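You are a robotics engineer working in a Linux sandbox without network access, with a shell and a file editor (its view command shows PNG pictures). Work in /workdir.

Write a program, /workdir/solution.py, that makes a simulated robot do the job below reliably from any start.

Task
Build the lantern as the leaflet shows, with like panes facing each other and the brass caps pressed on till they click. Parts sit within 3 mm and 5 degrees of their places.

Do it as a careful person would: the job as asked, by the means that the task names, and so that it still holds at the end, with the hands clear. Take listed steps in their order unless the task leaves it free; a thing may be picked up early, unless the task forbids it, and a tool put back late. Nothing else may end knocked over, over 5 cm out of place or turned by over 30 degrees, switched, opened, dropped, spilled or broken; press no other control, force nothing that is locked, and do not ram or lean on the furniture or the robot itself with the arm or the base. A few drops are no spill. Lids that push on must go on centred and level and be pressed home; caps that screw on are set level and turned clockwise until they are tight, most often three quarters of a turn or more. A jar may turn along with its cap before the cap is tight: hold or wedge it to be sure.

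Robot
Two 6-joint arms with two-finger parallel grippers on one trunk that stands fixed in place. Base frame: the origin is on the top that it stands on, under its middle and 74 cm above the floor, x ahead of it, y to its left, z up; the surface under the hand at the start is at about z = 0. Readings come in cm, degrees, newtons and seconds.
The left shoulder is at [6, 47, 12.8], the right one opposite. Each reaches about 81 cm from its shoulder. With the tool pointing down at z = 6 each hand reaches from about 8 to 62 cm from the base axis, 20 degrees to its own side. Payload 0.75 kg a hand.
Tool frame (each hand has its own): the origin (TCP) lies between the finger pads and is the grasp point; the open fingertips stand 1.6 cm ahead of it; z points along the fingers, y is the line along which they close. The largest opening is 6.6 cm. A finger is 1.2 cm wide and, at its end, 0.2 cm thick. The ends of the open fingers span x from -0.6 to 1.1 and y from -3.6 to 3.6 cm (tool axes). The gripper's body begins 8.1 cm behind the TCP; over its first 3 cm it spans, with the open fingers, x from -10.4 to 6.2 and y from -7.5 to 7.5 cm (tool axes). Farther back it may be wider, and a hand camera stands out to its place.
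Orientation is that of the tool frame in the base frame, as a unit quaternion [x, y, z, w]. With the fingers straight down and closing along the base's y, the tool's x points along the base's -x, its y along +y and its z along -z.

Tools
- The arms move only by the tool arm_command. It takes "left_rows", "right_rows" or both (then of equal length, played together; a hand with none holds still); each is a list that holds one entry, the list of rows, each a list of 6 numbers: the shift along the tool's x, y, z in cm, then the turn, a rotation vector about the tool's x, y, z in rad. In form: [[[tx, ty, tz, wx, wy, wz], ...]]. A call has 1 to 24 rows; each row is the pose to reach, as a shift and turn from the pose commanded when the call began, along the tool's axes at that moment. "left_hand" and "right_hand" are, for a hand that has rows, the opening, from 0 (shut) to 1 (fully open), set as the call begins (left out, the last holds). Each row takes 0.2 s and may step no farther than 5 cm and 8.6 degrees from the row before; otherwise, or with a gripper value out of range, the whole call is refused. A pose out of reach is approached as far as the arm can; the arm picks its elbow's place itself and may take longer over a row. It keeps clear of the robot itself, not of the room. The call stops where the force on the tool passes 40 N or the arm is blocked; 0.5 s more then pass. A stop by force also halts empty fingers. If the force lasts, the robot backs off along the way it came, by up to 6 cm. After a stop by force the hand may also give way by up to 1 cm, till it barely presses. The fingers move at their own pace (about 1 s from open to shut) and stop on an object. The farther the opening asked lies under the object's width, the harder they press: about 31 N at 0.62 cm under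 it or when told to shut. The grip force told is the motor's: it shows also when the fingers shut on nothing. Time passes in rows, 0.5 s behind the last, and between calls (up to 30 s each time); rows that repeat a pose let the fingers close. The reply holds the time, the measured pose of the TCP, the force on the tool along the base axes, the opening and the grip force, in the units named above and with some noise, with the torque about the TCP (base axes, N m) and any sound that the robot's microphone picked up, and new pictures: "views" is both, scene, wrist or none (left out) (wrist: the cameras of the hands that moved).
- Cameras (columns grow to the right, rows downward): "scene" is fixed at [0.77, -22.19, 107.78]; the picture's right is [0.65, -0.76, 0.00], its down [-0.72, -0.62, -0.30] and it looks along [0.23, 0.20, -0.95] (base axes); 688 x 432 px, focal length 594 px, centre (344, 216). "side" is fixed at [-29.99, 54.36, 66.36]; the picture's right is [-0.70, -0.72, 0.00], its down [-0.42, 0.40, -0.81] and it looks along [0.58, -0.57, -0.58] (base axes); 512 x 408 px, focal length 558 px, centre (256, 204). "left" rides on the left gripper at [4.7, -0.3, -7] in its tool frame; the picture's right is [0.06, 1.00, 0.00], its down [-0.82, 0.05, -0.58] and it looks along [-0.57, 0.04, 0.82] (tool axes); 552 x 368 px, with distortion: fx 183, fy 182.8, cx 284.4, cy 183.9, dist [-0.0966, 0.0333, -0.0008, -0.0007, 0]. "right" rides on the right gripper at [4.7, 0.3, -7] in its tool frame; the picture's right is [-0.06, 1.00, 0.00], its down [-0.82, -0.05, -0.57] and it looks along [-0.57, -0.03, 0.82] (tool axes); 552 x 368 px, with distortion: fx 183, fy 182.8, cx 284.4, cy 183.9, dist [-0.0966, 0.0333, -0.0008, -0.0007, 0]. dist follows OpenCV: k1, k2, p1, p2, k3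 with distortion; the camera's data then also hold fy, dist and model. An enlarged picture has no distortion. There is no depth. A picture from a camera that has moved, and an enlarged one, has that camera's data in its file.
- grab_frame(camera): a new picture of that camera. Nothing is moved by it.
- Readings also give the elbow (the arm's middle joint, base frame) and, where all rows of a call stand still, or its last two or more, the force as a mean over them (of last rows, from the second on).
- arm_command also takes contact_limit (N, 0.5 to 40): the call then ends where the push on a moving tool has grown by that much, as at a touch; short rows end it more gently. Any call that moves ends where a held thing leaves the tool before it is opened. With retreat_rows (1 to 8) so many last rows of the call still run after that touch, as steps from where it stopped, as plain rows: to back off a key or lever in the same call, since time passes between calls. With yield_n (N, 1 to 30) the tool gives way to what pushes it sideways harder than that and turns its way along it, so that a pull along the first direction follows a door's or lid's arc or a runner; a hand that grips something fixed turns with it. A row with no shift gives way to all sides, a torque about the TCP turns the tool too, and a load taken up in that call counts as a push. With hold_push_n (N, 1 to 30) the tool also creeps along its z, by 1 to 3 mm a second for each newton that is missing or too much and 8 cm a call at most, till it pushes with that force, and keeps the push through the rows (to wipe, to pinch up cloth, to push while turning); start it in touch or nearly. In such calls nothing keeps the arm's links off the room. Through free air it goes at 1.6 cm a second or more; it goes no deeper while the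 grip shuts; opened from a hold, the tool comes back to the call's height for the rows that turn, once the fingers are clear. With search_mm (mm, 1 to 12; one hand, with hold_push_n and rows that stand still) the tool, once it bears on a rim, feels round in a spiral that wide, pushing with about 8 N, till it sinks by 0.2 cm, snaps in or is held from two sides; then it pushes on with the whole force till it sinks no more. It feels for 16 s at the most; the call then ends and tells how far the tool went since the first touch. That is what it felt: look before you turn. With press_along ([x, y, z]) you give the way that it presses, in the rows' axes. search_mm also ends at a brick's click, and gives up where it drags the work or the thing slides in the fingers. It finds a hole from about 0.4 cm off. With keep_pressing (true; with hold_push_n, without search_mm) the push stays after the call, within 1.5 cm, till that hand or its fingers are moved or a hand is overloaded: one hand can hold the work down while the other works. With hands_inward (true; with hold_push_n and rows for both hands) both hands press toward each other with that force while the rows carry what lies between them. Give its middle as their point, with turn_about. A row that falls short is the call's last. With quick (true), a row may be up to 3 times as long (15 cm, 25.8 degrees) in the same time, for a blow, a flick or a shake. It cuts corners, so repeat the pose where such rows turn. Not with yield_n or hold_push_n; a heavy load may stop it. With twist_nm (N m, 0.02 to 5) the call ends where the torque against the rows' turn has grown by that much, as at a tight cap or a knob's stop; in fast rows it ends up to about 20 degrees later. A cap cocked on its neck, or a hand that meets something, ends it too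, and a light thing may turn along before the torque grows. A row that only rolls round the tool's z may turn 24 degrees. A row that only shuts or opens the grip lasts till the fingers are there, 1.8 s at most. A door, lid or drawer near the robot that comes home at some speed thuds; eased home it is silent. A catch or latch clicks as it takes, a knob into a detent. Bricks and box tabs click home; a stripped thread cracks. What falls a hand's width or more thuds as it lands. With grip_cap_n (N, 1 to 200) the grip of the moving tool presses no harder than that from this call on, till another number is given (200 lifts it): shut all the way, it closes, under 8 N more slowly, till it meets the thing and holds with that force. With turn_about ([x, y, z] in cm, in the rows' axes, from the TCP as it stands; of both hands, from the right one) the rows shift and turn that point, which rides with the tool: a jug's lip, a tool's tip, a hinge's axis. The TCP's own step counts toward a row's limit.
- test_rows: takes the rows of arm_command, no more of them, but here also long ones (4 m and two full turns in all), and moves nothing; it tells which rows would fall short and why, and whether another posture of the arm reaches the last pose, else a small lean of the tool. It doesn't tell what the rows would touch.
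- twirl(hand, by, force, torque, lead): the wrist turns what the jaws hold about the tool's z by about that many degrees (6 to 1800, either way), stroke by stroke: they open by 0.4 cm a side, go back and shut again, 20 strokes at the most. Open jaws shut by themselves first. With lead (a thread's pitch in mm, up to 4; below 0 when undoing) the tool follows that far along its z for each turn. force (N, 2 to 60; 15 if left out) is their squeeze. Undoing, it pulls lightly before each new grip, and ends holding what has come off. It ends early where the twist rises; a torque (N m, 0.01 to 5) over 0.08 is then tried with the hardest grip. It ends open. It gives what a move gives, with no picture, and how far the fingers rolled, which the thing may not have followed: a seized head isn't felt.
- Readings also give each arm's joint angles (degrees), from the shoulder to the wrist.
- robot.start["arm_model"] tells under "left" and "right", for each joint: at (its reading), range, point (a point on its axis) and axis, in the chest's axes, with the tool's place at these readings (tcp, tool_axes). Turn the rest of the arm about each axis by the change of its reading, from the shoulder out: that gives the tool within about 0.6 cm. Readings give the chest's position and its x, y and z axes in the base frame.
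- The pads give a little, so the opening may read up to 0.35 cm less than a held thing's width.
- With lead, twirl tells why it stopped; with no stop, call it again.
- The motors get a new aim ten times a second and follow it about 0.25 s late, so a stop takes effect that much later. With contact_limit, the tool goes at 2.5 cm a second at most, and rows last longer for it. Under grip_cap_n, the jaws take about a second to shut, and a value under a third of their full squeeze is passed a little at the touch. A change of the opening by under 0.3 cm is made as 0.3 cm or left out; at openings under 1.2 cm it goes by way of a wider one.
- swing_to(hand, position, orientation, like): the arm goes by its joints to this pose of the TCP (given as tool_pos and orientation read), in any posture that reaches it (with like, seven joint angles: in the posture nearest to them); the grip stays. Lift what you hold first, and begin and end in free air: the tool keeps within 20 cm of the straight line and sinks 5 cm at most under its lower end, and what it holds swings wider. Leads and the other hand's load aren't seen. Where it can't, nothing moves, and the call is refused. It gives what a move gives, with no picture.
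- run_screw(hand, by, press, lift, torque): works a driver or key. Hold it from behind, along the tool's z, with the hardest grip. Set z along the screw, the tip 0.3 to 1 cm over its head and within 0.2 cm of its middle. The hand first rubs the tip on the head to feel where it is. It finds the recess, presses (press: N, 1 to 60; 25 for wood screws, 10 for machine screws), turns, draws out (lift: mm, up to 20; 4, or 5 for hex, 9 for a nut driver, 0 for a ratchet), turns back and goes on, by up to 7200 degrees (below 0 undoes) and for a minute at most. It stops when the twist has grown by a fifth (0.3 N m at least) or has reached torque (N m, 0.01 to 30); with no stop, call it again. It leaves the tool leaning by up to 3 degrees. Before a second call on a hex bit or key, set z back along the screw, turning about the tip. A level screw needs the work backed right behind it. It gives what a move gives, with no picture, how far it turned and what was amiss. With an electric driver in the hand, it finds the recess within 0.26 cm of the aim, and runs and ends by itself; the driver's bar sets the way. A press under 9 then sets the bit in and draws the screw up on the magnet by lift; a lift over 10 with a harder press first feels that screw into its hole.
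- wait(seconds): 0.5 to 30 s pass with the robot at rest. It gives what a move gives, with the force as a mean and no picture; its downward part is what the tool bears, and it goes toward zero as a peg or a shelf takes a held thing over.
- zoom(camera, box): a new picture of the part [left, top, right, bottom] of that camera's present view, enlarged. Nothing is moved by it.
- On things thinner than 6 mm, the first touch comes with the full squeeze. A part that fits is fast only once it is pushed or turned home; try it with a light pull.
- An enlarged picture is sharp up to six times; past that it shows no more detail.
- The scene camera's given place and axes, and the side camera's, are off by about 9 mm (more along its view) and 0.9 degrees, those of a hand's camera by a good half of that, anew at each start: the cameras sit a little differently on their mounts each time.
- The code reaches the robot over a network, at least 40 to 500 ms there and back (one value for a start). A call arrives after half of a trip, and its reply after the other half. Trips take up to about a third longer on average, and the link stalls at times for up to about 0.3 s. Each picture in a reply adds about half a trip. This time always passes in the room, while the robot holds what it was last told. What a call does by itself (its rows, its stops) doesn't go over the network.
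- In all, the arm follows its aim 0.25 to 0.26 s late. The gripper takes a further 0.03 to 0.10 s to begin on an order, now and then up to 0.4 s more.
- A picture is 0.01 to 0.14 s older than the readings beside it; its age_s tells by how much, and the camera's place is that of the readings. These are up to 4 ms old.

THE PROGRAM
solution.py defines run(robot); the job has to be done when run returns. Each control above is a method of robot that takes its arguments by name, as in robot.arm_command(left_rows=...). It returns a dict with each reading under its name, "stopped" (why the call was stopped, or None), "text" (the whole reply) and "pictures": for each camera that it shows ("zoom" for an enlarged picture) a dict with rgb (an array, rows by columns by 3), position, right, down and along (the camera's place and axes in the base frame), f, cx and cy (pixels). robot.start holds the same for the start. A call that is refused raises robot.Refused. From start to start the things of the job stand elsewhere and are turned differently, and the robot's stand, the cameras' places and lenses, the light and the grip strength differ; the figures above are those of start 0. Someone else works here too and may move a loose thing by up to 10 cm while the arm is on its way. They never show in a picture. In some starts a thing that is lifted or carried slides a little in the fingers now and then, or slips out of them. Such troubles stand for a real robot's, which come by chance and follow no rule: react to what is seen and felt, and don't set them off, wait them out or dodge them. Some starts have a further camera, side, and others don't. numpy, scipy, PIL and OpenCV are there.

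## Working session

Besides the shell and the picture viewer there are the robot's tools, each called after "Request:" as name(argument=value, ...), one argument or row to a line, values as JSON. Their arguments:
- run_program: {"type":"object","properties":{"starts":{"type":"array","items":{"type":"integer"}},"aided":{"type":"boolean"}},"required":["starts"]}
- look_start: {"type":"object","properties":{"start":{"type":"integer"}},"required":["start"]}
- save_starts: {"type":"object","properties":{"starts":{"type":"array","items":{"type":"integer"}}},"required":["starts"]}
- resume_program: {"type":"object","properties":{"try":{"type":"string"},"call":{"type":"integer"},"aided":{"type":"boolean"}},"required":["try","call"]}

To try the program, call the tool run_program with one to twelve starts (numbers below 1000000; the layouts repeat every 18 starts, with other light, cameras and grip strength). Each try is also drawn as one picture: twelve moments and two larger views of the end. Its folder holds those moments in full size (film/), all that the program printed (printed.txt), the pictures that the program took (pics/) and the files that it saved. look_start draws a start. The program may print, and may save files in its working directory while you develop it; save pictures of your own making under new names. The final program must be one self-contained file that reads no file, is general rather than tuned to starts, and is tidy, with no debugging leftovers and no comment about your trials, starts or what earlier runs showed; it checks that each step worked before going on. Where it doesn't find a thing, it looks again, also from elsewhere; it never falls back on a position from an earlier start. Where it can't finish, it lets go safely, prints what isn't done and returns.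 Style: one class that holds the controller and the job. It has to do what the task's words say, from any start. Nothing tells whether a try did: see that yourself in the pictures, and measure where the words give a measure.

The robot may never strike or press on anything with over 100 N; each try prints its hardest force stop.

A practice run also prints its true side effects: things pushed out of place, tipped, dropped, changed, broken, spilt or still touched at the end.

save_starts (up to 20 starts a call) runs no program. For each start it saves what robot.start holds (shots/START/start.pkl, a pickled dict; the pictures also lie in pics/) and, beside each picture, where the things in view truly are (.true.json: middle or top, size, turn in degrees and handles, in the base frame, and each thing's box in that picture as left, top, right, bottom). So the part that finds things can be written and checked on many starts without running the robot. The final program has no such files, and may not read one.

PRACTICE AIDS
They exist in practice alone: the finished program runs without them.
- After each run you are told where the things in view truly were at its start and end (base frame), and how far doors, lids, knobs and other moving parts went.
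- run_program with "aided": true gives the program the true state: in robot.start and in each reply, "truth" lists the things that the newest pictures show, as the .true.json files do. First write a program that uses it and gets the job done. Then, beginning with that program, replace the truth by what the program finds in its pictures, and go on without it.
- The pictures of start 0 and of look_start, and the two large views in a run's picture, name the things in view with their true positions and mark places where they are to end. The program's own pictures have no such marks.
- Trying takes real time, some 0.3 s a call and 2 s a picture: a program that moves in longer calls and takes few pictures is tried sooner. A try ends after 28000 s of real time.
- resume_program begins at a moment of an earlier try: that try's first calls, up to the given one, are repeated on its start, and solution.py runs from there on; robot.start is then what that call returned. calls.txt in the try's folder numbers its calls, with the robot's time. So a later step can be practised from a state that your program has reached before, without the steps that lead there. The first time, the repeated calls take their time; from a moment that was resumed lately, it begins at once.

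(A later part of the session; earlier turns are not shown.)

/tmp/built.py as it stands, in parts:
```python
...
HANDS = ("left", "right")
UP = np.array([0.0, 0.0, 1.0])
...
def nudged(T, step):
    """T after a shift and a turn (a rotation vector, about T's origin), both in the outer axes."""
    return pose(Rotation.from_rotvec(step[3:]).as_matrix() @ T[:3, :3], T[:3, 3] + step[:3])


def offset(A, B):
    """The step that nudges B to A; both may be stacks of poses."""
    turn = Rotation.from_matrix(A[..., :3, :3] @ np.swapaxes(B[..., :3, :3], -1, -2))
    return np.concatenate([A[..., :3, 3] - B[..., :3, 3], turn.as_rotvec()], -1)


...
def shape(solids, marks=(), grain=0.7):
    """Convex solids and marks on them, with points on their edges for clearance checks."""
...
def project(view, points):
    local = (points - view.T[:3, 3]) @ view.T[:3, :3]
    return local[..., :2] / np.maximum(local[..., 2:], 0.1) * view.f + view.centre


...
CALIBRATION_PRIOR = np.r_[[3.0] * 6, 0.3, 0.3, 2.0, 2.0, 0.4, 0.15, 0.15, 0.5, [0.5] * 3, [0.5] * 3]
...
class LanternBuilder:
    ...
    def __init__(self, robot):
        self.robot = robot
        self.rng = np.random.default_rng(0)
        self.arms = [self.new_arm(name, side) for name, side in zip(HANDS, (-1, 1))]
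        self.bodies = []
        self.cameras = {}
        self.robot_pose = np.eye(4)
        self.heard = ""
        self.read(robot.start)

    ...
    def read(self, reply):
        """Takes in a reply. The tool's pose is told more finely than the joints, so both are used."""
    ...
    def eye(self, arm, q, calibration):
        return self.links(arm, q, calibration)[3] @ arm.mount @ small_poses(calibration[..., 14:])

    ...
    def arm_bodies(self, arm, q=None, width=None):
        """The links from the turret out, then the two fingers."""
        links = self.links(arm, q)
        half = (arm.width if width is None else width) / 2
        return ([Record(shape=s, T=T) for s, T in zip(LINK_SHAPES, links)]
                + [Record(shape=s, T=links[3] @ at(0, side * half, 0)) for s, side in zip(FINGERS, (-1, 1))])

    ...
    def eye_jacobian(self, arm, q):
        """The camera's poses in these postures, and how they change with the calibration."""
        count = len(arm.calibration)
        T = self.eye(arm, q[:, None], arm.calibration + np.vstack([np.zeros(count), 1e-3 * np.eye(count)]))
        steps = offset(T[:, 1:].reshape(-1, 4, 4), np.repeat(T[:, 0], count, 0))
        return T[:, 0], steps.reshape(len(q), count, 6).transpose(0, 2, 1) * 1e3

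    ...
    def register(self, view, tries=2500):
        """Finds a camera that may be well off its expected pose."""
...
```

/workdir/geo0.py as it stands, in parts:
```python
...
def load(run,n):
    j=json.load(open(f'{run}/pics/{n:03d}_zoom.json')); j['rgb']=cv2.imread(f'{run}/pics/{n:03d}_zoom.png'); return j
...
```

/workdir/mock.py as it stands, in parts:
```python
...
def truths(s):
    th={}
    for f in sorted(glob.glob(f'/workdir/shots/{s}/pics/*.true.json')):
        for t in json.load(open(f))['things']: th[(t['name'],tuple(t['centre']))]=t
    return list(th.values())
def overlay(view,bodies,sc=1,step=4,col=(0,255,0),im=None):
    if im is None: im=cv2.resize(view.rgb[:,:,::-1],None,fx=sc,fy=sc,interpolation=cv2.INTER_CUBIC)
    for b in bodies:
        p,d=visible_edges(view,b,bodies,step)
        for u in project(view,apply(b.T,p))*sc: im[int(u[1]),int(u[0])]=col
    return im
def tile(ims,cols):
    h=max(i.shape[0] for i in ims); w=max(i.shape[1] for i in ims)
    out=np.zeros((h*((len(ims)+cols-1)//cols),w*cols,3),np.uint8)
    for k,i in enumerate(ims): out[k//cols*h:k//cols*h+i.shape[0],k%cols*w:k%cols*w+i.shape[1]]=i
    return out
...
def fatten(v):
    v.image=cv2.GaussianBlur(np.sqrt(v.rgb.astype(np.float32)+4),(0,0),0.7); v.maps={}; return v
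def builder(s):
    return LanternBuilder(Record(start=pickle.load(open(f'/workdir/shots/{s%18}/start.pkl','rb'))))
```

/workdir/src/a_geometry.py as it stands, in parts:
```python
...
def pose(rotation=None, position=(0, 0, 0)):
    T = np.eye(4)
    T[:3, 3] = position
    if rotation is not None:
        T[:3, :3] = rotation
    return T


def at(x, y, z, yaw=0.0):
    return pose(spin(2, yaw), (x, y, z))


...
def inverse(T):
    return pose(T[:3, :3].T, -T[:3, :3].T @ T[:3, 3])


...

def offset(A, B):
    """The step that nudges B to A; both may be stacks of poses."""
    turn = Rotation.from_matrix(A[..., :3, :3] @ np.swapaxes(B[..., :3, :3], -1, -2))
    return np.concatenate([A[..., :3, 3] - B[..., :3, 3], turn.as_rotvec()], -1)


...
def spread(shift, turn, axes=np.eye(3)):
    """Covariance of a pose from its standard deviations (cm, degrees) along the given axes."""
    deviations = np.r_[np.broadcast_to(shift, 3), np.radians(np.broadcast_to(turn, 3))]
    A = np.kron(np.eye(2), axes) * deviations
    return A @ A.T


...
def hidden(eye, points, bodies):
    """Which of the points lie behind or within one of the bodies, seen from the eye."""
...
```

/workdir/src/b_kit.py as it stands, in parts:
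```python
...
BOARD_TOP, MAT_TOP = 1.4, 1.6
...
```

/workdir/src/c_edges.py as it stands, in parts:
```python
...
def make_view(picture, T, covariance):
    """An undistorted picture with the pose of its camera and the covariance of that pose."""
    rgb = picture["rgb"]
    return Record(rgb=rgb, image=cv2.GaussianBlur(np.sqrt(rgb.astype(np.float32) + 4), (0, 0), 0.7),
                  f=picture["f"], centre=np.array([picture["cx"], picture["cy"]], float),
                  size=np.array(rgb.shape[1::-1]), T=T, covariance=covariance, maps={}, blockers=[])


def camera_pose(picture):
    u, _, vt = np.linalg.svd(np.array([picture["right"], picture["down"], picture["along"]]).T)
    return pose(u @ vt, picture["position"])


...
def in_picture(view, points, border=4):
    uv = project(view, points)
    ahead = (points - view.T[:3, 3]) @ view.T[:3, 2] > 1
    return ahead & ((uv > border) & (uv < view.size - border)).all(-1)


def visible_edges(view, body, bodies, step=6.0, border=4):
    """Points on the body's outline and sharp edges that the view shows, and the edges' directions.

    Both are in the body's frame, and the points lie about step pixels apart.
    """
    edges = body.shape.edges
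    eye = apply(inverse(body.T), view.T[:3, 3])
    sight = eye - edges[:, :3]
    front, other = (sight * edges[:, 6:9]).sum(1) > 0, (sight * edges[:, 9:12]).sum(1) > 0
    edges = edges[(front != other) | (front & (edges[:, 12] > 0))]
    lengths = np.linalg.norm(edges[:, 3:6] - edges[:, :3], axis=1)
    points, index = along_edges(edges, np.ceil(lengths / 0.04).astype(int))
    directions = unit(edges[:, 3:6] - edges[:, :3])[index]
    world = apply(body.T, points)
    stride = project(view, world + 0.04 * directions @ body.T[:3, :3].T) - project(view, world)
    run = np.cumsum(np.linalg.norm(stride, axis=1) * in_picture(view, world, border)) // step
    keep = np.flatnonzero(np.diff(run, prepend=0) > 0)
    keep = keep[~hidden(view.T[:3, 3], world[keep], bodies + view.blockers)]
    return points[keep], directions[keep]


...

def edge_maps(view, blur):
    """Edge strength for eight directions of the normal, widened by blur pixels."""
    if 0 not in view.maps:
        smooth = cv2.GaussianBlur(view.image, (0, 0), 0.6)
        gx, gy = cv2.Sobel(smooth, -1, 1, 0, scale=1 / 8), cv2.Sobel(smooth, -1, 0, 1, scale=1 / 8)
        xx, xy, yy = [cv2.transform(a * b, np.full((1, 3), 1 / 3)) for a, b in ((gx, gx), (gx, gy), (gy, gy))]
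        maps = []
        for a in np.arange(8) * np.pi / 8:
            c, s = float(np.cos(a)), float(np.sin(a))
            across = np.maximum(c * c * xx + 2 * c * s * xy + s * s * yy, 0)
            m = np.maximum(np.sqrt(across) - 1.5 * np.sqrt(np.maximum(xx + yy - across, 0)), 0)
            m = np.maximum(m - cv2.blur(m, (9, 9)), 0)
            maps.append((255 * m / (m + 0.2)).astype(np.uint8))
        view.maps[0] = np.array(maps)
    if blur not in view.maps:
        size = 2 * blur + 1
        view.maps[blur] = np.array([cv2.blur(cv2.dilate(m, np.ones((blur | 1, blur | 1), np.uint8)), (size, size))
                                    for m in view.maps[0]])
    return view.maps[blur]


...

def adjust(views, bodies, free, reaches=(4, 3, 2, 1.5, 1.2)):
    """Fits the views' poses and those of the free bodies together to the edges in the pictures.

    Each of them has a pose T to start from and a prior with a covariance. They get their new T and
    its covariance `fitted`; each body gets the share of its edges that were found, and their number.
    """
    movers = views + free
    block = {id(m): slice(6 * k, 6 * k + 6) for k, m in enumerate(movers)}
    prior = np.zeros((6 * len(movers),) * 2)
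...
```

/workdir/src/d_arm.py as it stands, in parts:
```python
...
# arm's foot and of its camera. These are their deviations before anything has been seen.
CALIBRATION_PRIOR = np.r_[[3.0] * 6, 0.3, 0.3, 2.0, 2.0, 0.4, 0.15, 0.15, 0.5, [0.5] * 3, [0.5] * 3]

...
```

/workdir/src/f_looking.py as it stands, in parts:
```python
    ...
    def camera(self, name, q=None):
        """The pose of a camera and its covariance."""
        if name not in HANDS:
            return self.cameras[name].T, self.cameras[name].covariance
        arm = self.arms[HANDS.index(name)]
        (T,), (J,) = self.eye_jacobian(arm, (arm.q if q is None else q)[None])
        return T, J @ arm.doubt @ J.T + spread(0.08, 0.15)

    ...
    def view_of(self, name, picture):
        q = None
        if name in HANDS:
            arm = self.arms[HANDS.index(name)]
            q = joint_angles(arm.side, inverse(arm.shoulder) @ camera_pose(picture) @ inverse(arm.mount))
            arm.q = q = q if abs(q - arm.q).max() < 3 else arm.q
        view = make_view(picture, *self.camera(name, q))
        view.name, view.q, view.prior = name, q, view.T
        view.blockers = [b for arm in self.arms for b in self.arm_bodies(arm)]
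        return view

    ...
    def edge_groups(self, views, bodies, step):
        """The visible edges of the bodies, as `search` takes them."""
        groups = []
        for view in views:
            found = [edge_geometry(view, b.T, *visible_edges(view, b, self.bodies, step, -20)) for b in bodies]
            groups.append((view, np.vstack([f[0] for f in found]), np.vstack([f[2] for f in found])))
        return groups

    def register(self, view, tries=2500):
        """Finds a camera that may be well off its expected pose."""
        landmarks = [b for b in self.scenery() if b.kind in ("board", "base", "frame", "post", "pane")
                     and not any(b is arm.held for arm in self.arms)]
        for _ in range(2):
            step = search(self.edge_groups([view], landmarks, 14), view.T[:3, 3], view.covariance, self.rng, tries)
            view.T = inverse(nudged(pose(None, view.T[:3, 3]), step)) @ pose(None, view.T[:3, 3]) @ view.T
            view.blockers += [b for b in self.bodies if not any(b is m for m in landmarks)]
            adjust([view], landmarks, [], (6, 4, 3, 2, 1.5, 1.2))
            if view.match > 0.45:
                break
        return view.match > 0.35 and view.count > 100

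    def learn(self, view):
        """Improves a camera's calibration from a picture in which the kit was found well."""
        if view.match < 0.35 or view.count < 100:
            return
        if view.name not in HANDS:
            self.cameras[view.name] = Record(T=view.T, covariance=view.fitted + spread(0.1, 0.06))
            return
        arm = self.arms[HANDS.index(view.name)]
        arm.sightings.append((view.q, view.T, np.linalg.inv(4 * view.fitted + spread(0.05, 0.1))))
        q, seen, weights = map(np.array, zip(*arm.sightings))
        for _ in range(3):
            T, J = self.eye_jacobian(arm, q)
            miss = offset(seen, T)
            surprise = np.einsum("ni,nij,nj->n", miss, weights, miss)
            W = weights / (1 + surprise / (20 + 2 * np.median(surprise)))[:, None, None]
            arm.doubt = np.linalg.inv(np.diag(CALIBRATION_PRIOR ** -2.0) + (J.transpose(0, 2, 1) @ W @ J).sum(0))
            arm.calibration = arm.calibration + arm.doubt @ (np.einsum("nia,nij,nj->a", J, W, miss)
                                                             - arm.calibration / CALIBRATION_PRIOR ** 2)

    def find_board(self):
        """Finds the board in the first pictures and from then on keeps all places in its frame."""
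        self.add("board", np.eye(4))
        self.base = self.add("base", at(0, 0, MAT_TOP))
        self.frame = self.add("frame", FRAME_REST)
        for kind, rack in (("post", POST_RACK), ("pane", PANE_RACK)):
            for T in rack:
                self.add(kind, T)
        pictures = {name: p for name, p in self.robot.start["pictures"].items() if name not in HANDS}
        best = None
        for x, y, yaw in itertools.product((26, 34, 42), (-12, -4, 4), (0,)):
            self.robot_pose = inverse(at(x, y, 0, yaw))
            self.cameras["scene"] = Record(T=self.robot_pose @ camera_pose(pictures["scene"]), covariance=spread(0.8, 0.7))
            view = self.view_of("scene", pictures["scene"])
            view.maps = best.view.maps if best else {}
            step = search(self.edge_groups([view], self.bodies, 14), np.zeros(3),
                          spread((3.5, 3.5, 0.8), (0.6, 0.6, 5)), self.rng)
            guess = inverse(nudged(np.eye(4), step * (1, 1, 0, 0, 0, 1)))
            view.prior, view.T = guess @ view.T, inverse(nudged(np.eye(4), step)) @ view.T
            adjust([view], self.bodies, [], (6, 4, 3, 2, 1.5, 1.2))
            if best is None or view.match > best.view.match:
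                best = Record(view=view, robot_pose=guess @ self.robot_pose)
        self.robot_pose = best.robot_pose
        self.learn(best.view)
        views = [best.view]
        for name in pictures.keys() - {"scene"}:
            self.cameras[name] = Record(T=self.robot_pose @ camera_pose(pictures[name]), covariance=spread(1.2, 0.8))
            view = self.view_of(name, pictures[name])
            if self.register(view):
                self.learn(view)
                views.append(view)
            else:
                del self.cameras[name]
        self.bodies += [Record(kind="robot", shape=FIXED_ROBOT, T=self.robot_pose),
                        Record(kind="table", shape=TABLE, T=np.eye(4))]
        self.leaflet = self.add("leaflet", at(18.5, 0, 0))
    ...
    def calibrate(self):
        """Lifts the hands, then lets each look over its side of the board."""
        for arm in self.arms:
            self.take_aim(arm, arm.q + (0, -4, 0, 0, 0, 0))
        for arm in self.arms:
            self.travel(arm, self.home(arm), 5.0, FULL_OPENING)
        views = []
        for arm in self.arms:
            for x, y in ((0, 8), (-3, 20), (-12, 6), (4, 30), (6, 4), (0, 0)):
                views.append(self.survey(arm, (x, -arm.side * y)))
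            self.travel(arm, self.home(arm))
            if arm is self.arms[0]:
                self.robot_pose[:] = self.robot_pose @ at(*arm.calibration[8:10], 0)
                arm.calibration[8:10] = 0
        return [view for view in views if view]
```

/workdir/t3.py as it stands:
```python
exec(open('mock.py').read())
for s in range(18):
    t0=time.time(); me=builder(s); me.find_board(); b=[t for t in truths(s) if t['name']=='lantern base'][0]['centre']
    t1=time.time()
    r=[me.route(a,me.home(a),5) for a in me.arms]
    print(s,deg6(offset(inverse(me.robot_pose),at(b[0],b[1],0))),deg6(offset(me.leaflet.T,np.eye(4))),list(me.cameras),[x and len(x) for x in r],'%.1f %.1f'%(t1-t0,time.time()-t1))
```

```bash
cd /workdir; rm -f settle_on; python3 - <<'E'
import re
s=open('src/c_edges.py').read()
a=s.index('def edge_maps'); b=s.index('def adjust')
new='''def edge_maps(view, level):
    """Edge strength for eight directions of the normal, in the picture halved `level` times."""
    if level not in view.maps:
        image = view.image
        for _ in range(level):
            image = cv2.resize(cv2.GaussianBlur(image, (3, 3), 0), None, fx=0.5, fy=0.5, interpolation=cv2.INTER_AREA)
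        gx, gy = cv2.Sobel(image, -1, 1, 0, scale=1 / 8), cv2.Sobel(image, -1, 0, 1, scale=1 / 8)
        xx, xy, yy = [cv2.transform(a * b, np.full((1, 3), 1 / 3)) for a, b in ((gx, gx), (gx, gy), (gy, gy))]
        maps = []
        for a in np.arange(8) * np.pi / 8:
            c, s = float(np.cos(a)), float(np.sin(a))
            across = np.maximum(c * c * xx + 2 * c * s * xy + s * s * yy, 0)
            m = np.maximum(np.sqrt(across) - 1.5 * np.sqrt(np.maximum(xx + yy - across, 0)), 0)
            maps.append(cv2.GaussianBlur((255 * m / (m + 0.4)).astype(np.uint8), (3, 3), 0))
        view.maps[level] = np.array(maps)
    return view.maps[level]


def search(groups, pivot, covariance, rng, tries=2500):
    """The likeliest step, turning about the pivot, that lays edge points on the pictures' edges.

    Each group is a view, world points and their normals in that picture. Steps are drawn from the
    covariance, and the best are bred on ever finer edge maps.
    """
    values, vectors = np.linalg.eigh(covariance)
    root = vectors * np.sqrt(np.maximum(values, 0))
    groups = [(view, points - pivot, np.round(np.arctan2(n[:, 1], n[:, 0]) * 8 / np.pi).astype(int) % 8)
              for view, points, n in groups if len(points)]
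    if not groups:
        return np.zeros(6)

    def pixels(view, points, draws):
        steps = draws @ root.T
        R = view.T[:3, :3].T @ Rotation.from_rotvec(steps[:, 3:]).as_matrix()
        origin = (pivot + steps[:, :3] - view.T[:3, 3]) @ view.T[:3, :3]
        local = R.astype(np.float32) @ points.T.astype(np.float32) + origin[:, :, None].astype(np.float32)
        return local[:, :2] * (view.f / np.maximum(local[:, 2:], 0.1)) + view.centre[:, None].astype(np.float32)

    draws = rng.normal(size=(tries, 6)) * rng.uniform(0.5, 1.5, (tries, 1))
    draws[0] = 0
    widths = [np.median(pixels(view, points, draws[:60]).std(0).max(0)) for view, points, _ in groups]
    for scatter in (0.4, 0.25, 0.15, 0.08, 0.04, 0.0):
        total = np.zeros(len(draws))
        for (view, points, direction), width in zip(groups, widths):
            level = int(np.clip(np.round(np.log2(0.5 * scatter * width + 1e-3)), 0, 3))
            maps = edge_maps(view, level)
            u, v = (pixels(view, points, draws) / 2 ** level).astype(np.int32).transpose(1, 0, 2)
            inside = (u >= 0) & (u < maps.shape[2]) & (v >= 0) & (v < maps.shape[1])
            total += np.where(inside, maps[direction, v * inside, u * inside], 25).sum(1)
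        total *= 1 - 0.006 * (draws ** 2).sum(1)
        best = draws[np.argsort(-total)[:40]]
        draws = np.vstack([best, np.repeat(best, 25, 0) + scatter * rng.normal(size=(1000, 6))])
    return root @ best[0]


'''
open('src/c_edges.py','w').write(s[:a]+new+s[b:])
E
cat > t5.py <<'E'
exec(open('mock.py').read())
import copy
rng=np.random.default_rng(1); tot=[]
for s in(0,3,5,8,15,17):
    S=pickle.load(open(f'runs/009_start{s}/state.pkl','rb')); me=builder(s)
    me.bodies,me.arms,me.robot_pose=S['bodies'],S['arms'],S['robot_pose']; o=[]
    for v in S['views']:
        if v.name=='scene': continue
        fatten(v); T0=v.T.copy(); arm=me.arms[HANDS.index(v.name)]; J=me.eye_jacobian(arm,v.q[None])[1][0]
        C=J@np.diag(CALIBRATION_PRIOR**2)@J.T; n=0; bl=v.blockers[:12]
        for k in range(3):
            v.covariance=C; v.blockers=list(bl); v.T=v.prior=nudged(T0,rng.multivariate_normal(np.zeros(6),C)); t0=time.time()
            ok=me.register(v); e=np.linalg.norm(offset(v.T,T0)[:3]); tot.append((e<.4,ok,v.match,v.count,time.time()-t0)); n+=e<.4
        o.append(n)
    print(s,o)
t=np.array(tot); print(t.mean(0),'\nwrong',t[t[:,0]==0][:,1:4].T,'\nright min',np.sort(t[t[:,0]==1][:,2])[:10])
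E
python3 t5.py
```

```text
0 [np.int64(2), np.int64(0), np.int64(1), np.int64(0), np.int64(2), np.int64(0), np.int64(3), np.int64(2), np.int64(2), np.int64(3), np.int64(2)]
3 [np.int64(2), np.int64(0), np.int64(3), np.int64(0), np.int64(0), np.int64(1), np.int64(0), np.int64(2), np.int64(1), np.int64(0), np.int64(0), np.int64(1)]
5 [np.int64(1), np.int64(1), np.int64(2), np.int64(2), np.int64(1), np.int64(3), np.int64(1), np.int64(1), np.int64(0), np.int64(0), np.int64(1), np.int64(0)]
8 [np.int64(2), np.int64(0), np.int64(1), np.int64(1), np.int64(1), np.int64(0), np.int64(3)]
15 [np.int64(0), np.int64(0), np.int64(2), np.int64(1), np.int64(0), np.int64(1), np.int64(1), np.int64(0), np.int64(2), np.int64(1)]
17 [np.int64(2), np.int64(0), np.int64(1), np.int64(1), np.int64(0), np.int64(0), np.int64(2), np.int64(1), np.int64(1), np.int64(0), np.int64(0), np.int64(1)]
[  0.34   0.52   0.39 494.25   0.28] 
wrong [[  0.     0.     0.     0.     0.     1.     1.     1.     0.     0.     0.     0.     0.     1.     0.     0.     0.     0.     0.     0.     0.     0.     0.     0.     0.     1.     0.     0.
    1.     1.     0.     0.     1.     1.     0.     0.     0.     0.     1.     1.     0.     0.     0.     0.     0.     0.     0.     1.     0.     0.     0.     0.     0.     0.     0.     1.
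    0.     0.     0.     1.     0.     0.     0.     0.     0.     1.     1.     0.     0.     0.     1.     1.     1.     0.     0.     0.     1.     0.     0.     0.     0.     0.     0.     0.
    0.     0.     1.     1.     1.     0.     1.     0.     1.     1.     0.     0.     0.     1.     0.     0.     0.     0.     0.     0.     0.     0.     0.     1.     0.     0.     0.     0.
    0.     0.     0.     1.     1.     1.     1.     0.     0.     0.     0.     0.     1.     0.     1.  ]
 [  0.     0.23   0.18   0.27   0.25   0.48   0.37   0.46   0.28   0.22   0.27   0.     0.13   0.43   0.     0.27   0.21   0.31   0.29   0.26   0.     0.     0.     0.24   0.     0.74   0.15   0.64
    0.67   0.62   0.27   0.26   0.53   0.52   0.     0.2    0.     0.23   0.52   0.59   0.27   0.16   0.     0.26   0.33   0.32   0.28   0.42   0.     0.19   0.1    0.     0.18   0.24   0.21   0.46
    0.     0.     0.19   0.46   0.34   0.     0.26   0.75   0.17   0.57   0.51   0.22   0.21   0.22   0.48   0.39   0.46   0.12   0.12   0.     0.46   0.23   0.     0.26   0.     0.15   0.21   0.2
    0.26   0.29   0.47   0.65   0.66   0.28   0.42   0.2    0.5    0.5    0.     0.28   0.     0.72   0.21   0.23   0.29   0.     0.31   0.     0.21   0.29   0.     0.6    0.     0.16   0.23   0.19
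    0.31   0.3    0.22   0.37   0.41   0.52   0.67   0.     0.     0.     0.14   0.18   0.38   0.26   0.45]
 [  0.   699.   779.   739.   689.   613.   784.   785.   472.   871.   396.     0.   655.   405.     0.   557.   589.   625.   528.   584.     0.     0.     0.   728.     0.   187.   513.    30.
  386.   390.   449.   580.   395.   380.     0.   482.     0.   503.   530.   621.   553.   589.     0.   432.   734.   726.   431.   495.     0.   717.   500.     0.   698.   652.   493.   375.
    0.     0.   449.   217.   764.     0.   759.    59.   490.   656.   730.   829.   827.   685.   839.   500.   510.   792.   750.     0.   586.   593.     0.   338.     0.   769.   565.   573.
  637.   782.   501.   591.   624.   593.   617.   612.   554.   353.     0.   520.     0.   192.   340.   317.   755.     0.   571.     0.   816.   828.     0.   398.     0.   411.   159.   518.
  612.   525.   426.   868.   810.   418.   442.     0.     0.     0.   885.   866.   429.   949.   146.  ]] 
right min [0.44 0.51 0.51 0.51 0.52 0.52 0.52 0.52 0.53 0.54]
```

```bash
cd /workdir; python3 - <<'E'
s=open('src/c_edges.py').read()
a=s.index('def search'); b=s.index('def adjust')
new='''def pixels_after(view, points, pivot, steps):
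    """Where the points would show after each of the steps, which turn about the pivot."""
    R = view.T[:3, :3].T @ Rotation.from_rotvec(steps[:, 3:]).as_matrix()
    origin = (pivot + steps[:, :3] - view.T[:3, 3]) @ view.T[:3, :3]
    local = R.astype(np.float32) @ (points - pivot).T.astype(np.float32) + origin[:, :, None].astype(np.float32)
    return local[:, :2] * (view.f / np.maximum(local[:, 2:], 0.1)) + view.centre[:, None].astype(np.float32)


def cells(image, uv):
    """Rows and columns for stacks of pixel places, and which of them lie in the image."""
    u, v = uv.astype(np.int32).transpose(1, 0, 2)
    inside = (u >= 0) & (u < image.shape[-1]) & (v >= 0) & (v < image.shape[-2])
    return v * inside, u * inside, inside


def breed(score, covariance, rng, tries=2000):
    """The best step by score(steps, scatter): steps are drawn, and the best scattered ever less."""
    values, vectors = np.linalg.eigh(covariance)
    root = vectors * np.sqrt(np.maximum(values, 0))
    draws = rng.normal(size=(tries, 6)) * rng.uniform(0.5, 1.5, (tries, 1))
    draws[0] = 0
    for scatter in (0.4, 0.25, 0.15, 0.08, 0.04, 0.0):
        total = score(draws @ root.T, scatter) * (1 - 0.005 * (draws ** 2).sum(1))
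        best = draws[np.argsort(-total)[:40]]
        draws = np.vstack([best, np.repeat(best, 20, 0) + scatter * rng.normal(size=(800, 6))])
    return root @ best[0]


def search_edges(groups, pivot, covariance, rng):
    """The step that best lays edge points on edges. A group is a view, points and their normals."""
    groups = [(view, points, np.round(np.arctan2(n[:, 1], n[:, 0]) * 8 / np.pi).astype(int) % 8)
              for view, points, n in groups if len(points)]
    sample = rng.multivariate_normal(np.zeros(6), covariance, 60)
    widths = [np.median(pixels_after(view, points, pivot, sample).std(0).max(0)) for view, points, _ in groups]

    def score(steps, scatter):
        total = np.zeros(len(steps))
        for (view, points, direction), width in zip(groups, widths):
            level = int(np.clip(np.round(np.log2(0.4 * scatter * width + 1e-3)), 0, 3))
            maps = edge_maps(view, level)
            row, column, inside = cells(maps, pixels_after(view, points, pivot, steps) / 2 ** level)
            total += np.where(inside, maps[direction, row, column], 15).sum(1)
        return total

    return breed(score, covariance, rng)


def search_shades(view, points, shades, pivot, covariance, rng):
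    """The step that best makes the picture's brightness at the points follow their expected shades."""
    grey = view.image[..., :2].mean(2)
    blurred = {size: cv2.GaussianBlur(grey, (0, 0), size) for size in (2, 6)}

    def score(steps, scatter):
        row, column, inside = cells(grey, pixels_after(view, points, pivot, steps))
        weight = inside.astype(np.float32) / np.maximum(inside.sum(1, keepdims=True), 1)
        a, b = [x - (x * weight).sum(1, keepdims=True) for x in (blurred[6 if scatter > 0.2 else 2][row, column], shades)]
        agreement = (a * b * weight).sum(1) / np.sqrt((a * a * weight).sum(1) * (b * b * weight).sum(1) + 1e-6)
        return np.maximum(agreement, 0) * inside.mean(1) ** 0.25

    return breed(score, covariance, rng, 3000)


'''
open('src/c_edges.py','w').write(s[:a]+new+s[b:])
s=open('src/b_kit.py').read()
s=s.rstrip('\n')+'''


def shade_chart():
    """Points on the flat tops of the kit and on the table round it, and how bright they are."""
    x, y = [a.ravel() for a in np.meshgrid(np.arange(-19.2, 16.5, 1.9), np.arange(-44.65, 45, 1.9))]
    z, shade = np.zeros(len(x)), np.full(len(x), 0.6)
    for (x0, x1, y0, y1), top, value in (((-14.5, 14.5, -40, 40), BOARD_TOP, 1.0), ((-9.5, 9.5, -9.5, 9.5), MAT_TOP, 0.15),
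                                         ((-7, 7, -7, 7), 4.2, 0.35), ((6.5, 10.5, 13.75, 38.75), 3.2, 0.2),
                                         ((2, 13, -37.5, -14.1), 3.0, 0.2), ((-12.3, 1.3, 21.2, 34.8), 3.7, 1.0)):
        within = (x > x0) & (x < x1) & (y > y0) & (y < y1)
        z[within], shade[within] = top, value
    return np.c_[x, y, z], shade.astype(np.float32)


'''
open('src/b_kit.py','w').write(s)
s=open('src/d_arm.py').read()
s=s.replace("np.r_[[3.0] * 6, 0.3,","np.r_[1.6, 1.1, 1.1, 3.5, 1.6, 3.0, 0.3,")
open('src/d_arm.py','w').write(s)
s=open('src/f_looking.py').read()
a=s.index('    def register'); b=s.index('    def learn')
new='''    def register(self, view):
        """Finds a camera that may be well off its expected pose. Tells whether the kit was found."""
        landmarks = [b for b in self.bodies if b.kind in ("board", "base", "frame", "post", "pane")]
        view.blockers += [b for b in self.bodies if not any(b is m for m in landmarks)]
        points, shades = shade_chart()
        shown = in_picture(view, points, -30) & ~hidden(view.T[:3, 3], points, landmarks + view.blockers)
        best = Record(match=-1)
        for _ in range(3):
            view.T = view.prior
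            covariance = view.covariance
            if np.trace(covariance[:3, :3]) > 0.6 ** 2:
                step = search_shades(view, points[shown], shades[shown], view.T[:3, 3], covariance, self.rng)
                view.T, covariance = nudged_against(view.T, step), spread(0.5, 0.8)
            step = search_edges(self.edge_groups([view], landmarks, 14), view.T[:3, 3], covariance, self.rng)
            view.T = nudged_against(view.T, step)
            adjust([view], landmarks, [], (6, 4, 3, 2, 1.5, 1.2, 1.2))
            if view.match > best.match:
                best = Record(T=view.T, match=view.match, count=view.count, fitted=view.fitted)
            if view.match > 0.55:
                break
        vars(view).update(vars(best))
        return view.match > 0.45 and view.count > 200

'''
s=s[:a]+new+s[b:]
s=s.replace("search(groups","search_edges(groups").replace("as `search` takes","as `search_edges` takes")
a=s.index("        best = None\n        for x, y, yaw"); b=s.index("        self.robot_pose = best.robot_pose")
s=s[:a]+'''        best = None
        for x, y, yaw in itertools.product((28, 38), (-10, 0), (0,)):
            self.robot_pose = inverse(at(x, y, 0, yaw))
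            self.cameras["scene"] = Record(T=self.robot_pose @ camera_pose(pictures["scene"]),
                                           covariance=spread(0.8, 0.7))
            view = self.view_of("scene", pictures["scene"])
            points, shades = shade_chart()
            shown = ~hidden(view.T[:3, 3], points, self.bodies + view.blockers)
            guess = inverse(nudged(np.eye(4), search_shades(view, points[shown], shades[shown], np.zeros(3),
                                                            spread((5, 5, 0), (0, 0, 8)), self.rng)))
            self.robot_pose = guess @ self.robot_pose
            self.cameras["scene"].T = guess @ view.T
            view = self.view_of("scene", pictures["scene"])
            self.register(view)
            if best is None or view.match > best.view.match:
                best = Record(view=view, robot_pose=self.robot_pose)
            if view.match > 0.55:
                break
'''+s[b:]
open('src/f_looking.py','w').write(s)
s=open('src/a_geometry.py').read()
s=s.replace('''def offset(A, B):''','''def nudged_against(T, step):
    """Where a camera at T must be to see the world as if that had taken the step about the camera."""
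    R = Rotation.from_rotvec(-step[3:]).as_matrix()
    return pose(R @ T[:3, :3], T[:3, 3] - R @ step[:3])


def offset(A, B):''')
open('src/a_geometry.py','w').write(s)
E
sed -i 's/print(s,o)/print(s,np.array(o))/' t5.py; python3 t5.py; python3 t3.py
```

```text
0 [2 0 1 3 3 2 0 3 1 1 3]
3 [2 2 3 1 0 2 0 2 3 3 3 1]
5 [2 3 1 3 2 0 1 0 2 1 1 3]
8 [1 0 2 2 2 3 2]
15 [0 2 3 2 0 0 0 3 0 2]
17 [2 2 0 0 0 2 2 3 1 2 2 3]
[  0.54   0.59   0.49 522.63   0.65] 
wrong [[   0.      0.      0.      0.      0.      0.      0.      0.      0.      0.      1.      0.      0.      0.      0.      0.      0.      0.      0.      0.      0.      0.      1.      0.
     0.      0.      0.      0.      0.      0.      0.      0.      0.      0.      0.      0.      0.      0.      0.      0.      1.      0.      0.      0.      0.      1.      1.      1.
     1.      1.      0.      0.      0.      0.      0.      0.      0.      0.      0.      1.      0.      1.      0.      0.      0.      0.      0.      0.      0.      0.      0.      0.
     0.      0.      0.      0.      0.      0.      0.      0.      0.      0.      0.      0.      0.      1.      1.      0.      0.  ]
 [   0.      0.32    0.18    0.32    0.39    0.27    0.16    0.66    0.      0.24    0.46    0.      0.23    0.17    0.37    0.44    0.68    0.24    0.33    0.3     0.49    0.      0.66    0.15
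     0.28    0.29    0.35    0.33    0.39    0.37    0.4     0.21    0.22    0.15    0.28    0.14    0.      0.21    0.28    0.59    0.53    0.53    0.      0.36    0.18    0.57    0.59    0.61
     0.61    0.6     0.43    0.4     0.18    0.31    0.22    0.16    0.21    0.33    0.21    0.64    0.2     0.65    0.45    0.31    0.19    0.19    0.19    0.2     0.5     0.65    0.21    0.43
     0.17    0.41    0.43    0.24    0.17    0.3     0.3     0.28    0.26    0.42    0.38    0.19    0.16    0.66    0.68    0.33    0.64]
 [   0.    391.    309.    248.    666.    655.    505.     17.      0.    482.    484.      0.    743.    514.    223.    279.     51.    657.    302.    449.     25.      0.    384.    361.
   219.    584.    436.    110.    476.    684.    658.    360.    945.   1080.    831.    634.      0.    190.    219.      6.    521.    195.      0.    680.    628.    652.    596.    731.
   729.    751.    699.    501.     36.    368.    661.    462.    646.    550.    769.    606.    773.    606.    514.    652.    658.    482.    515.    484.    115.     66.    395.    634.
   443.    558.    815.    650.    334.    163.    406.    399.    831.    394.    345.    796.     81.    442.    442.    483.      1.  ]] 
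right min [0.45 0.5  0.51 0.52 0.52 0.53 0.53 0.53 0.53 0.53]
0 [-0.21 -0.76  0.    0.    0.   -0.9 ] [17.29 -4.35  0.02  0.    0.21  1.12] ['scene', 'side'] [2, 2] 1.1 0.1
1 [1.12 1.59 0.   0.   0.   1.52] [19.48 -2.78  0.01 -0.    0.15  0.37] ['scene', 'side'] [2, 2] 1.3 0.1
2 [ 1.3  -1.16  0.    0.    0.   -1.55] [18.52 -1.24  0.01  0.    0.89 -4.76] ['scene', 'side'] [2, 2] 1.1 0.1
3 [ 0.06  0.1   0.    0.    0.   -0.24] [18.95  0.74 -0.01  0.   -0.24 -3.47] ['scene', 'side'] [2, 2] 1.4 0.0
4 [-0.54 -0.96  0.    0.    0.    0.65] [18.22 -3.19  0.01 -0.01  1.17  4.62] ['scene', 'side'] [2, 2] 1.1 0.1
5 [0.89 0.44 0.   0.   0.   0.87] [19.58 -0.03  0.01 -0.    0.24  1.84] ['scene', 'side'] [2, 2] 1.3 0.1
6 [-0.71  2.03  0.    0.    0.   -0.3 ] [18.74  2.89  0.01 -0.    1.21  4.1 ] ['scene', 'side'] [2, 2] 1.2 0.1
7 [-0.91 -0.26  0.    0.    0.    0.22] [17.54  1.59 -0.01 -0.01  0.12 -1.5 ] ['scene', 'side'] [2, 2] 1.2 0.1
8 [-0.83 -4.24  0.    0.    0.   -0.82] [20.36 -0.87 -0.01 -0.    0.98  0.63] ['scene', 'side'] [2, 2] 1.0 0.1
9 [-1.37  1.25  0.    0.    0.   -0.61] [19.33 -0.54 -0.01  0.01  0.36 -2.19] ['scene', 'side'] [2, 2] 1.4 0.1
10 [ 0.08 -2.78  0.    0.    0.   -0.44] [16.75  3.82  0.01  0.    0.98  0.56] ['scene', 'side'] [2, 2] 1.2 0.1
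11 [-0.85 -0.6   0.    0.    0.   -2.  ] [19.71  1.94 -0.    0.    0.21  1.38] ['scene', 'side'] [2, 2] 1.3 0.1
12 [ 0.75 -0.74  0.    0.    0.   -1.32] [18.8  -2.16  0.01 -0.    0.06 -2.82] ['scene', 'side'] [2, 2] 1.5 0.1
13 [0.49 0.68 0.   0.   0.   0.27] [16.53  1.15  0.02  0.01  0.45  0.44] ['scene', 'side'] [2, 2] 1.7 0.2
14 [ 1.34 -1.51  0.    0.    0.   -1.54] [18.28 -3.94  0.02  0.    0.09  2.27] ['scene', 'side'] [2, 2] 1.6 0.1
15 [ 2.04  1.93  0.    0.    0.   -0.06] [19.56  2.74  0.01 -0.    0.16  0.91] ['scene', 'side'] [2, 2] 1.7 0.2
16 [-0.04 -2.    0.    0.    0.   -0.96] [19.4   3.39  0.02 -0.   -0.03  0.92] ['scene', 'side'] [2, 2] 1.4 0.1
17 [ 0.68 -2.5   0.    0.    0.    0.1 ] [17.6  -2.97  0.02 -0.01  0.64  1.46] ['scene', 'side'] [2, 2] 1.7 0.1built:394: RuntimeWarning: Mean of empty slice.
numpy/_core/_methods.py:136: RuntimeWarning: invalid value encountered in divide
  ret = um.true_divide(
```

```bash
cd /workdir; python3 - <<'E'
s=open('src/c_edges.py').read()
s=s.replace("covariance=covariance, maps={}, blockers=[])","covariance=covariance, maps={}, blockers=[], riders=[])")
s=s.replace('''def visible_edges(''','''def unseen(view, points, bodies):
    """Which points are hidden by the bodies, by the view's own blockers or by what rides with its camera."""
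    riders = [Record(shape=b.shape, T=view.T @ b.T) for b in view.riders]
    return hidden(view.T[:3, 3], points, bodies + view.blockers + riders)


def visible_edges(''')
s=s.replace("keep[~hidden(view.T[:3, 3], world[keep], bodies + view.blockers)]","keep[~unseen(view, world[keep], bodies)]")
s=s.replace('''    sample = rng.multivariate_normal''','''    if not groups:
        return np.zeros(6)
    sample = rng.multivariate_normal''')
open('src/c_edges.py','w').write(s)
s=open('src/f_looking.py').read()
s=s.replace("~hidden(view.T[:3, 3], points, landmarks + view.blockers)","~unseen(view, points, landmarks)")
s=s.replace("~hidden(view.T[:3, 3], points, self.bodies + view.blockers)","~unseen(view, points, self.bodies)")
s=s.replace('''        view.blockers = [b for arm in self.arms for b in self.arm_bodies(arm)]
''','''        for arm in self.arms:
            if arm.name == name:
                view.riders = [Record(shape=b.shape, T=inverse(view.T) @ b.T) for b in self.arm_bodies(arm)]
            else:
                view.blockers += self.arm_bodies(arm)
''')
s=s.replace("if np.trace(covariance[:3, :3]) > 0.6 ** 2:","if np.trace(covariance[:3, :3]) > 0.6 ** 2 and shown.sum() > 40:")
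open('src/f_looking.py','w').write(s)
s=open('t5.py').read()
s=s.replace("bl=v.blockers[:12]","bl=v.blockers[:12]; own=bl[:6] if v.name=='left' else bl[6:]; bl=bl[6:] if v.name=='left' else bl[:6]; v.riders=[Record(shape=b.shape,T=inverse(v.prior)@b.T) for b in own]")
open('t5.py','w').write(s)
E
python3 t5.py
```

```text
0 [3 0 3 3 3 1 1 3 3 2 2]
3 [2 3 3 3 0 2 0 3 3 3 3 2]
5 [3 2 2 3 1 0 0 1 3 3 3 2]
8 [1 0 3 3 2 3 2]
15 [2 0 3 1 0 3 3 3 0 1]
17 [3 2 3 2 1 2 2 2 2 2 3 3]
[  0.68   0.8    0.57 575.48   0.64] 
wrong [[  0.     0.     0.     0.     0.     1.     1.     0.     0.     0.     1.     1.     1.     0.     1.     1.     1.     0.     0.     0.     0.     0.     1.     0.     0.     0.     0.     0.
    0.     0.     0.     1.     1.     1.     1.     0.     0.     0.     0.     0.     1.     1.     0.     0.     1.     1.     1.     0.     0.     0.     0.     0.     0.     1.     1.     1.
    0.     0.     0.     1.     0.  ]
 [  0.35   0.2    0.31   0.3    0.27   0.52   0.46   0.39   0.43   0.22   0.51   0.62   0.58   0.43   0.66   0.67   0.67   0.35   0.3    0.27   0.44   0.27   0.5    0.33   0.26   0.24   0.16   0.15
    0.33   0.26   0.21   0.58   0.59   0.69   0.7    0.32   0.44   0.34   0.13   0.23   0.56   0.55   0.33   0.33   0.68   0.68   0.67   0.35   0.41   0.34   0.39   0.29   0.38   0.62   0.62   0.45
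    0.2    0.28   0.27   0.67   0.26]
 [630.   513.   694.   387.   405.   563.   563.   620.   483.   459.   497.   534.   537.   512.   403.   403.   401.   358.   692.   646.   505.   396.   832.   836.   679.   394.   410.   590.
  641.   632.   609.   653.   659.   639.   640.   617.   275.   413.   622.   475.   451.   447.   661.   620.   586.   580.   603.   575.   561.   584.   946.   889.   553.   372.   574.   541.
  703.   535.   822.   454.   468.  ]] 
right min [0.5  0.5  0.5  0.5  0.5  0.51 0.51 0.52 0.53 0.53]
```

```bash
cd /workdir; cat > t6.py <<'E'
exec(open('mock.py').read())
ims=[]
for s,k in((0,1),(3,4),(3,6),(5,5),(5,6),(8,1),(15,1),(15,4),(17,4)):
    S=pickle.load(open(f'runs/009_start{s}/state.pkl','rb')); v=S['views'][k]; v.riders=[]
    im=overlay(v,[b for b in S['bodies'] if b.kind not in('robot','table')]); cv2.putText(im,'%d %d %.2f'%(s,k,v.match),(5,20),0,.6,(0,0,255),2); ims.append(im)
    print(v.f,v.centre,v.size)
cv2.imwrite('v/a.png',tile(ims,3))
E
python3 t6.py
```

```text
172.5 [281.4 185.4] [552 372]
172.5 [281.4 185.4] [552 372]
172.5 [281.4 185.4] [552 372]
172.5 [281.4 185.4] [552 372]
172.5 [281.4 185.4] [552 372]
172.5 [281.4 185.4] [552 372]
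172.5 [281.4 185.4] [552 372]
172.5 [281.4 185.4] [552 372]
172.5 [281.4 185.4] [552 372]
```

View /workdir/v/a.png

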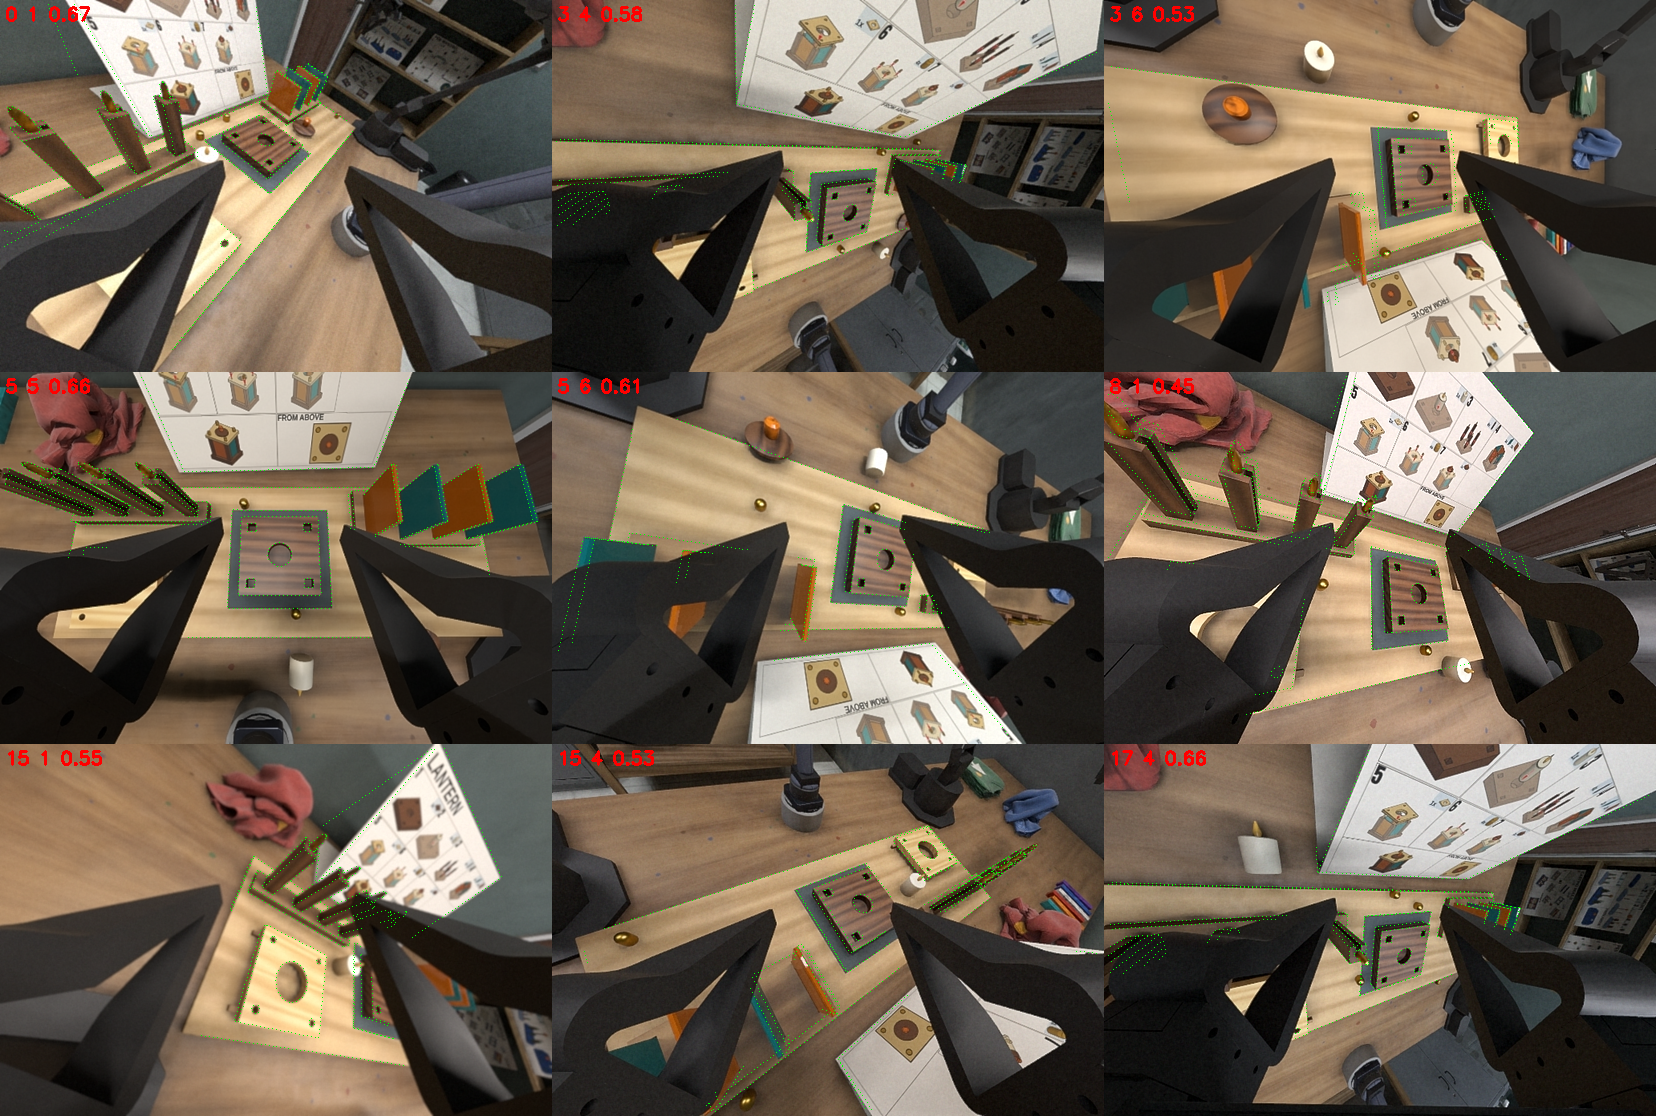

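```bash
cd /workdir; python3 - <<'E'
s=open('src/c_edges.py').read()
s=s.replace('''    blurred = {size: cv2.GaussianBlur(grey, (0, 0), size) for size in (2, 6)}
''','''    blurred = {size: cv2.GaussianBlur(grey, (0, 0), size) for size in (2, 6)}
    uv = np.stack(np.meshgrid(*[np.arange(4, n + 8, 8) for n in view.size]), -1)
    rays = np.c_[(uv.reshape(-1, 2) - view.centre) / view.f, np.ones(uv.size // 2)]
    covered = hidden(np.zeros(3), 20 * rays, view.riders).reshape(uv.shape[:2])
    covered = cv2.dilate(covered.astype(np.uint8), np.ones((3, 3), np.uint8)) > 0
''')
s=s.replace('''        weight = inside.astype(np.float32)''','''        inside &= ~covered[row // 8, column // 8]
        weight = inside.astype(np.float32)''')
open('src/c_edges.py','w').write(s)
s=open('src/f_looking.py').read()
s=s.replace("~unseen(view, points, landmarks)","~hidden(view.T[:3, 3], points, landmarks + view.blockers)")
s=s.replace("in_picture(view, points, -30)","in_picture(view, points, -50)")
s=s.replace("~unseen(view, points, self.bodies)","~hidden(view.T[:3, 3], points, self.bodies + view.blockers)")
open('src/f_looking.py','w').write(s)
E
sed -i 's/"\\nwrong".*$/)/; s/^t=np.array(tot).*/t=np.array(tot); print(t.mean(0)); print(np.sort(t[t[:,0]==0][:,2]))/' t5.py; python3 t5.py
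```

```text
0 [3 3 3 3 3 3 3 3 3 3 3]
3 [3 3 3 3 0 3 0 3 3 3 3 3]
5 [3 3 3 3 3 3 2 3 3 3 3 3]
8 [1 0 3 3 3 3 3]
15 [3 1 3 3 0 3 3 3 2 3]
17 [3 3 3 3 0 3 3 3 0 3 3 3]
[  0.88   0.99   0.64 580.41   0.62]
[0.37 0.41 0.55 0.55 0.57 0.58 0.58 0.59 0.59 0.63 0.63 0.64 0.66 0.66 0.66 0.66 0.66 0.67 0.67 0.68 0.68 0.69 0.69 0.69]
```

```bash
cd /workdir; cat >> mock.py <<'E'
def loose(s):
    th=truths(s%18); b=np.array([t for t in th if t['name']=='lantern base'][0]['centre'])*[1,1,0]
    L=[Record(kind=t['name'].split()[-1],c=np.array(t['centre'])-b,tilt=t['tilt'],yaw=t['yaw']) for t in th if t['name'] in('battery candle','brass cap','lantern lid')]
    if s%18==15: L.append(Record(kind='cap',c=np.array([44.4,-32.7,1.0])-b,tilt=0,yaw=0))
    return L
E
cat > t6.py <<'E'
exec(open('mock.py').read())
rows=[]
for s in(0,3,5,8,15,17):
    S=pickle.load(open(f'runs/009_start{s}/state.pkl','rb')); ims=[]
    for t in loose(s):
      n={}
      for v in S['views'][::-1]:
        v.riders=[]
        if in_picture(v,t.c[None],20)[0] and not unseen(v,t.c[None]+UP*.5,S['bodies'])[0] and n.get(v.name=='scene',0)<1:
            n[v.name=='scene']=1
            u=project(v,t.c); r=v.f/((t.c-v.T[:3,3])@v.T[:3,2])*(2.2 if t.kind=='cap' else 5)
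            M=np.array([[2*r/120,0,u[0]-r],[0,2*r/120,u[1]-r]])
            ims.append(cv2.warpAffine(v.rgb[:,:,::-1],M,(120,120),flags=cv2.WARP_INVERSE_MAP|cv2.INTER_CUBIC))
    rows.append(tile(ims,12))
cv2.imwrite('v/a.png',np.vstack(rows))
E
python3 t6.py
```

```text
(no output)
```

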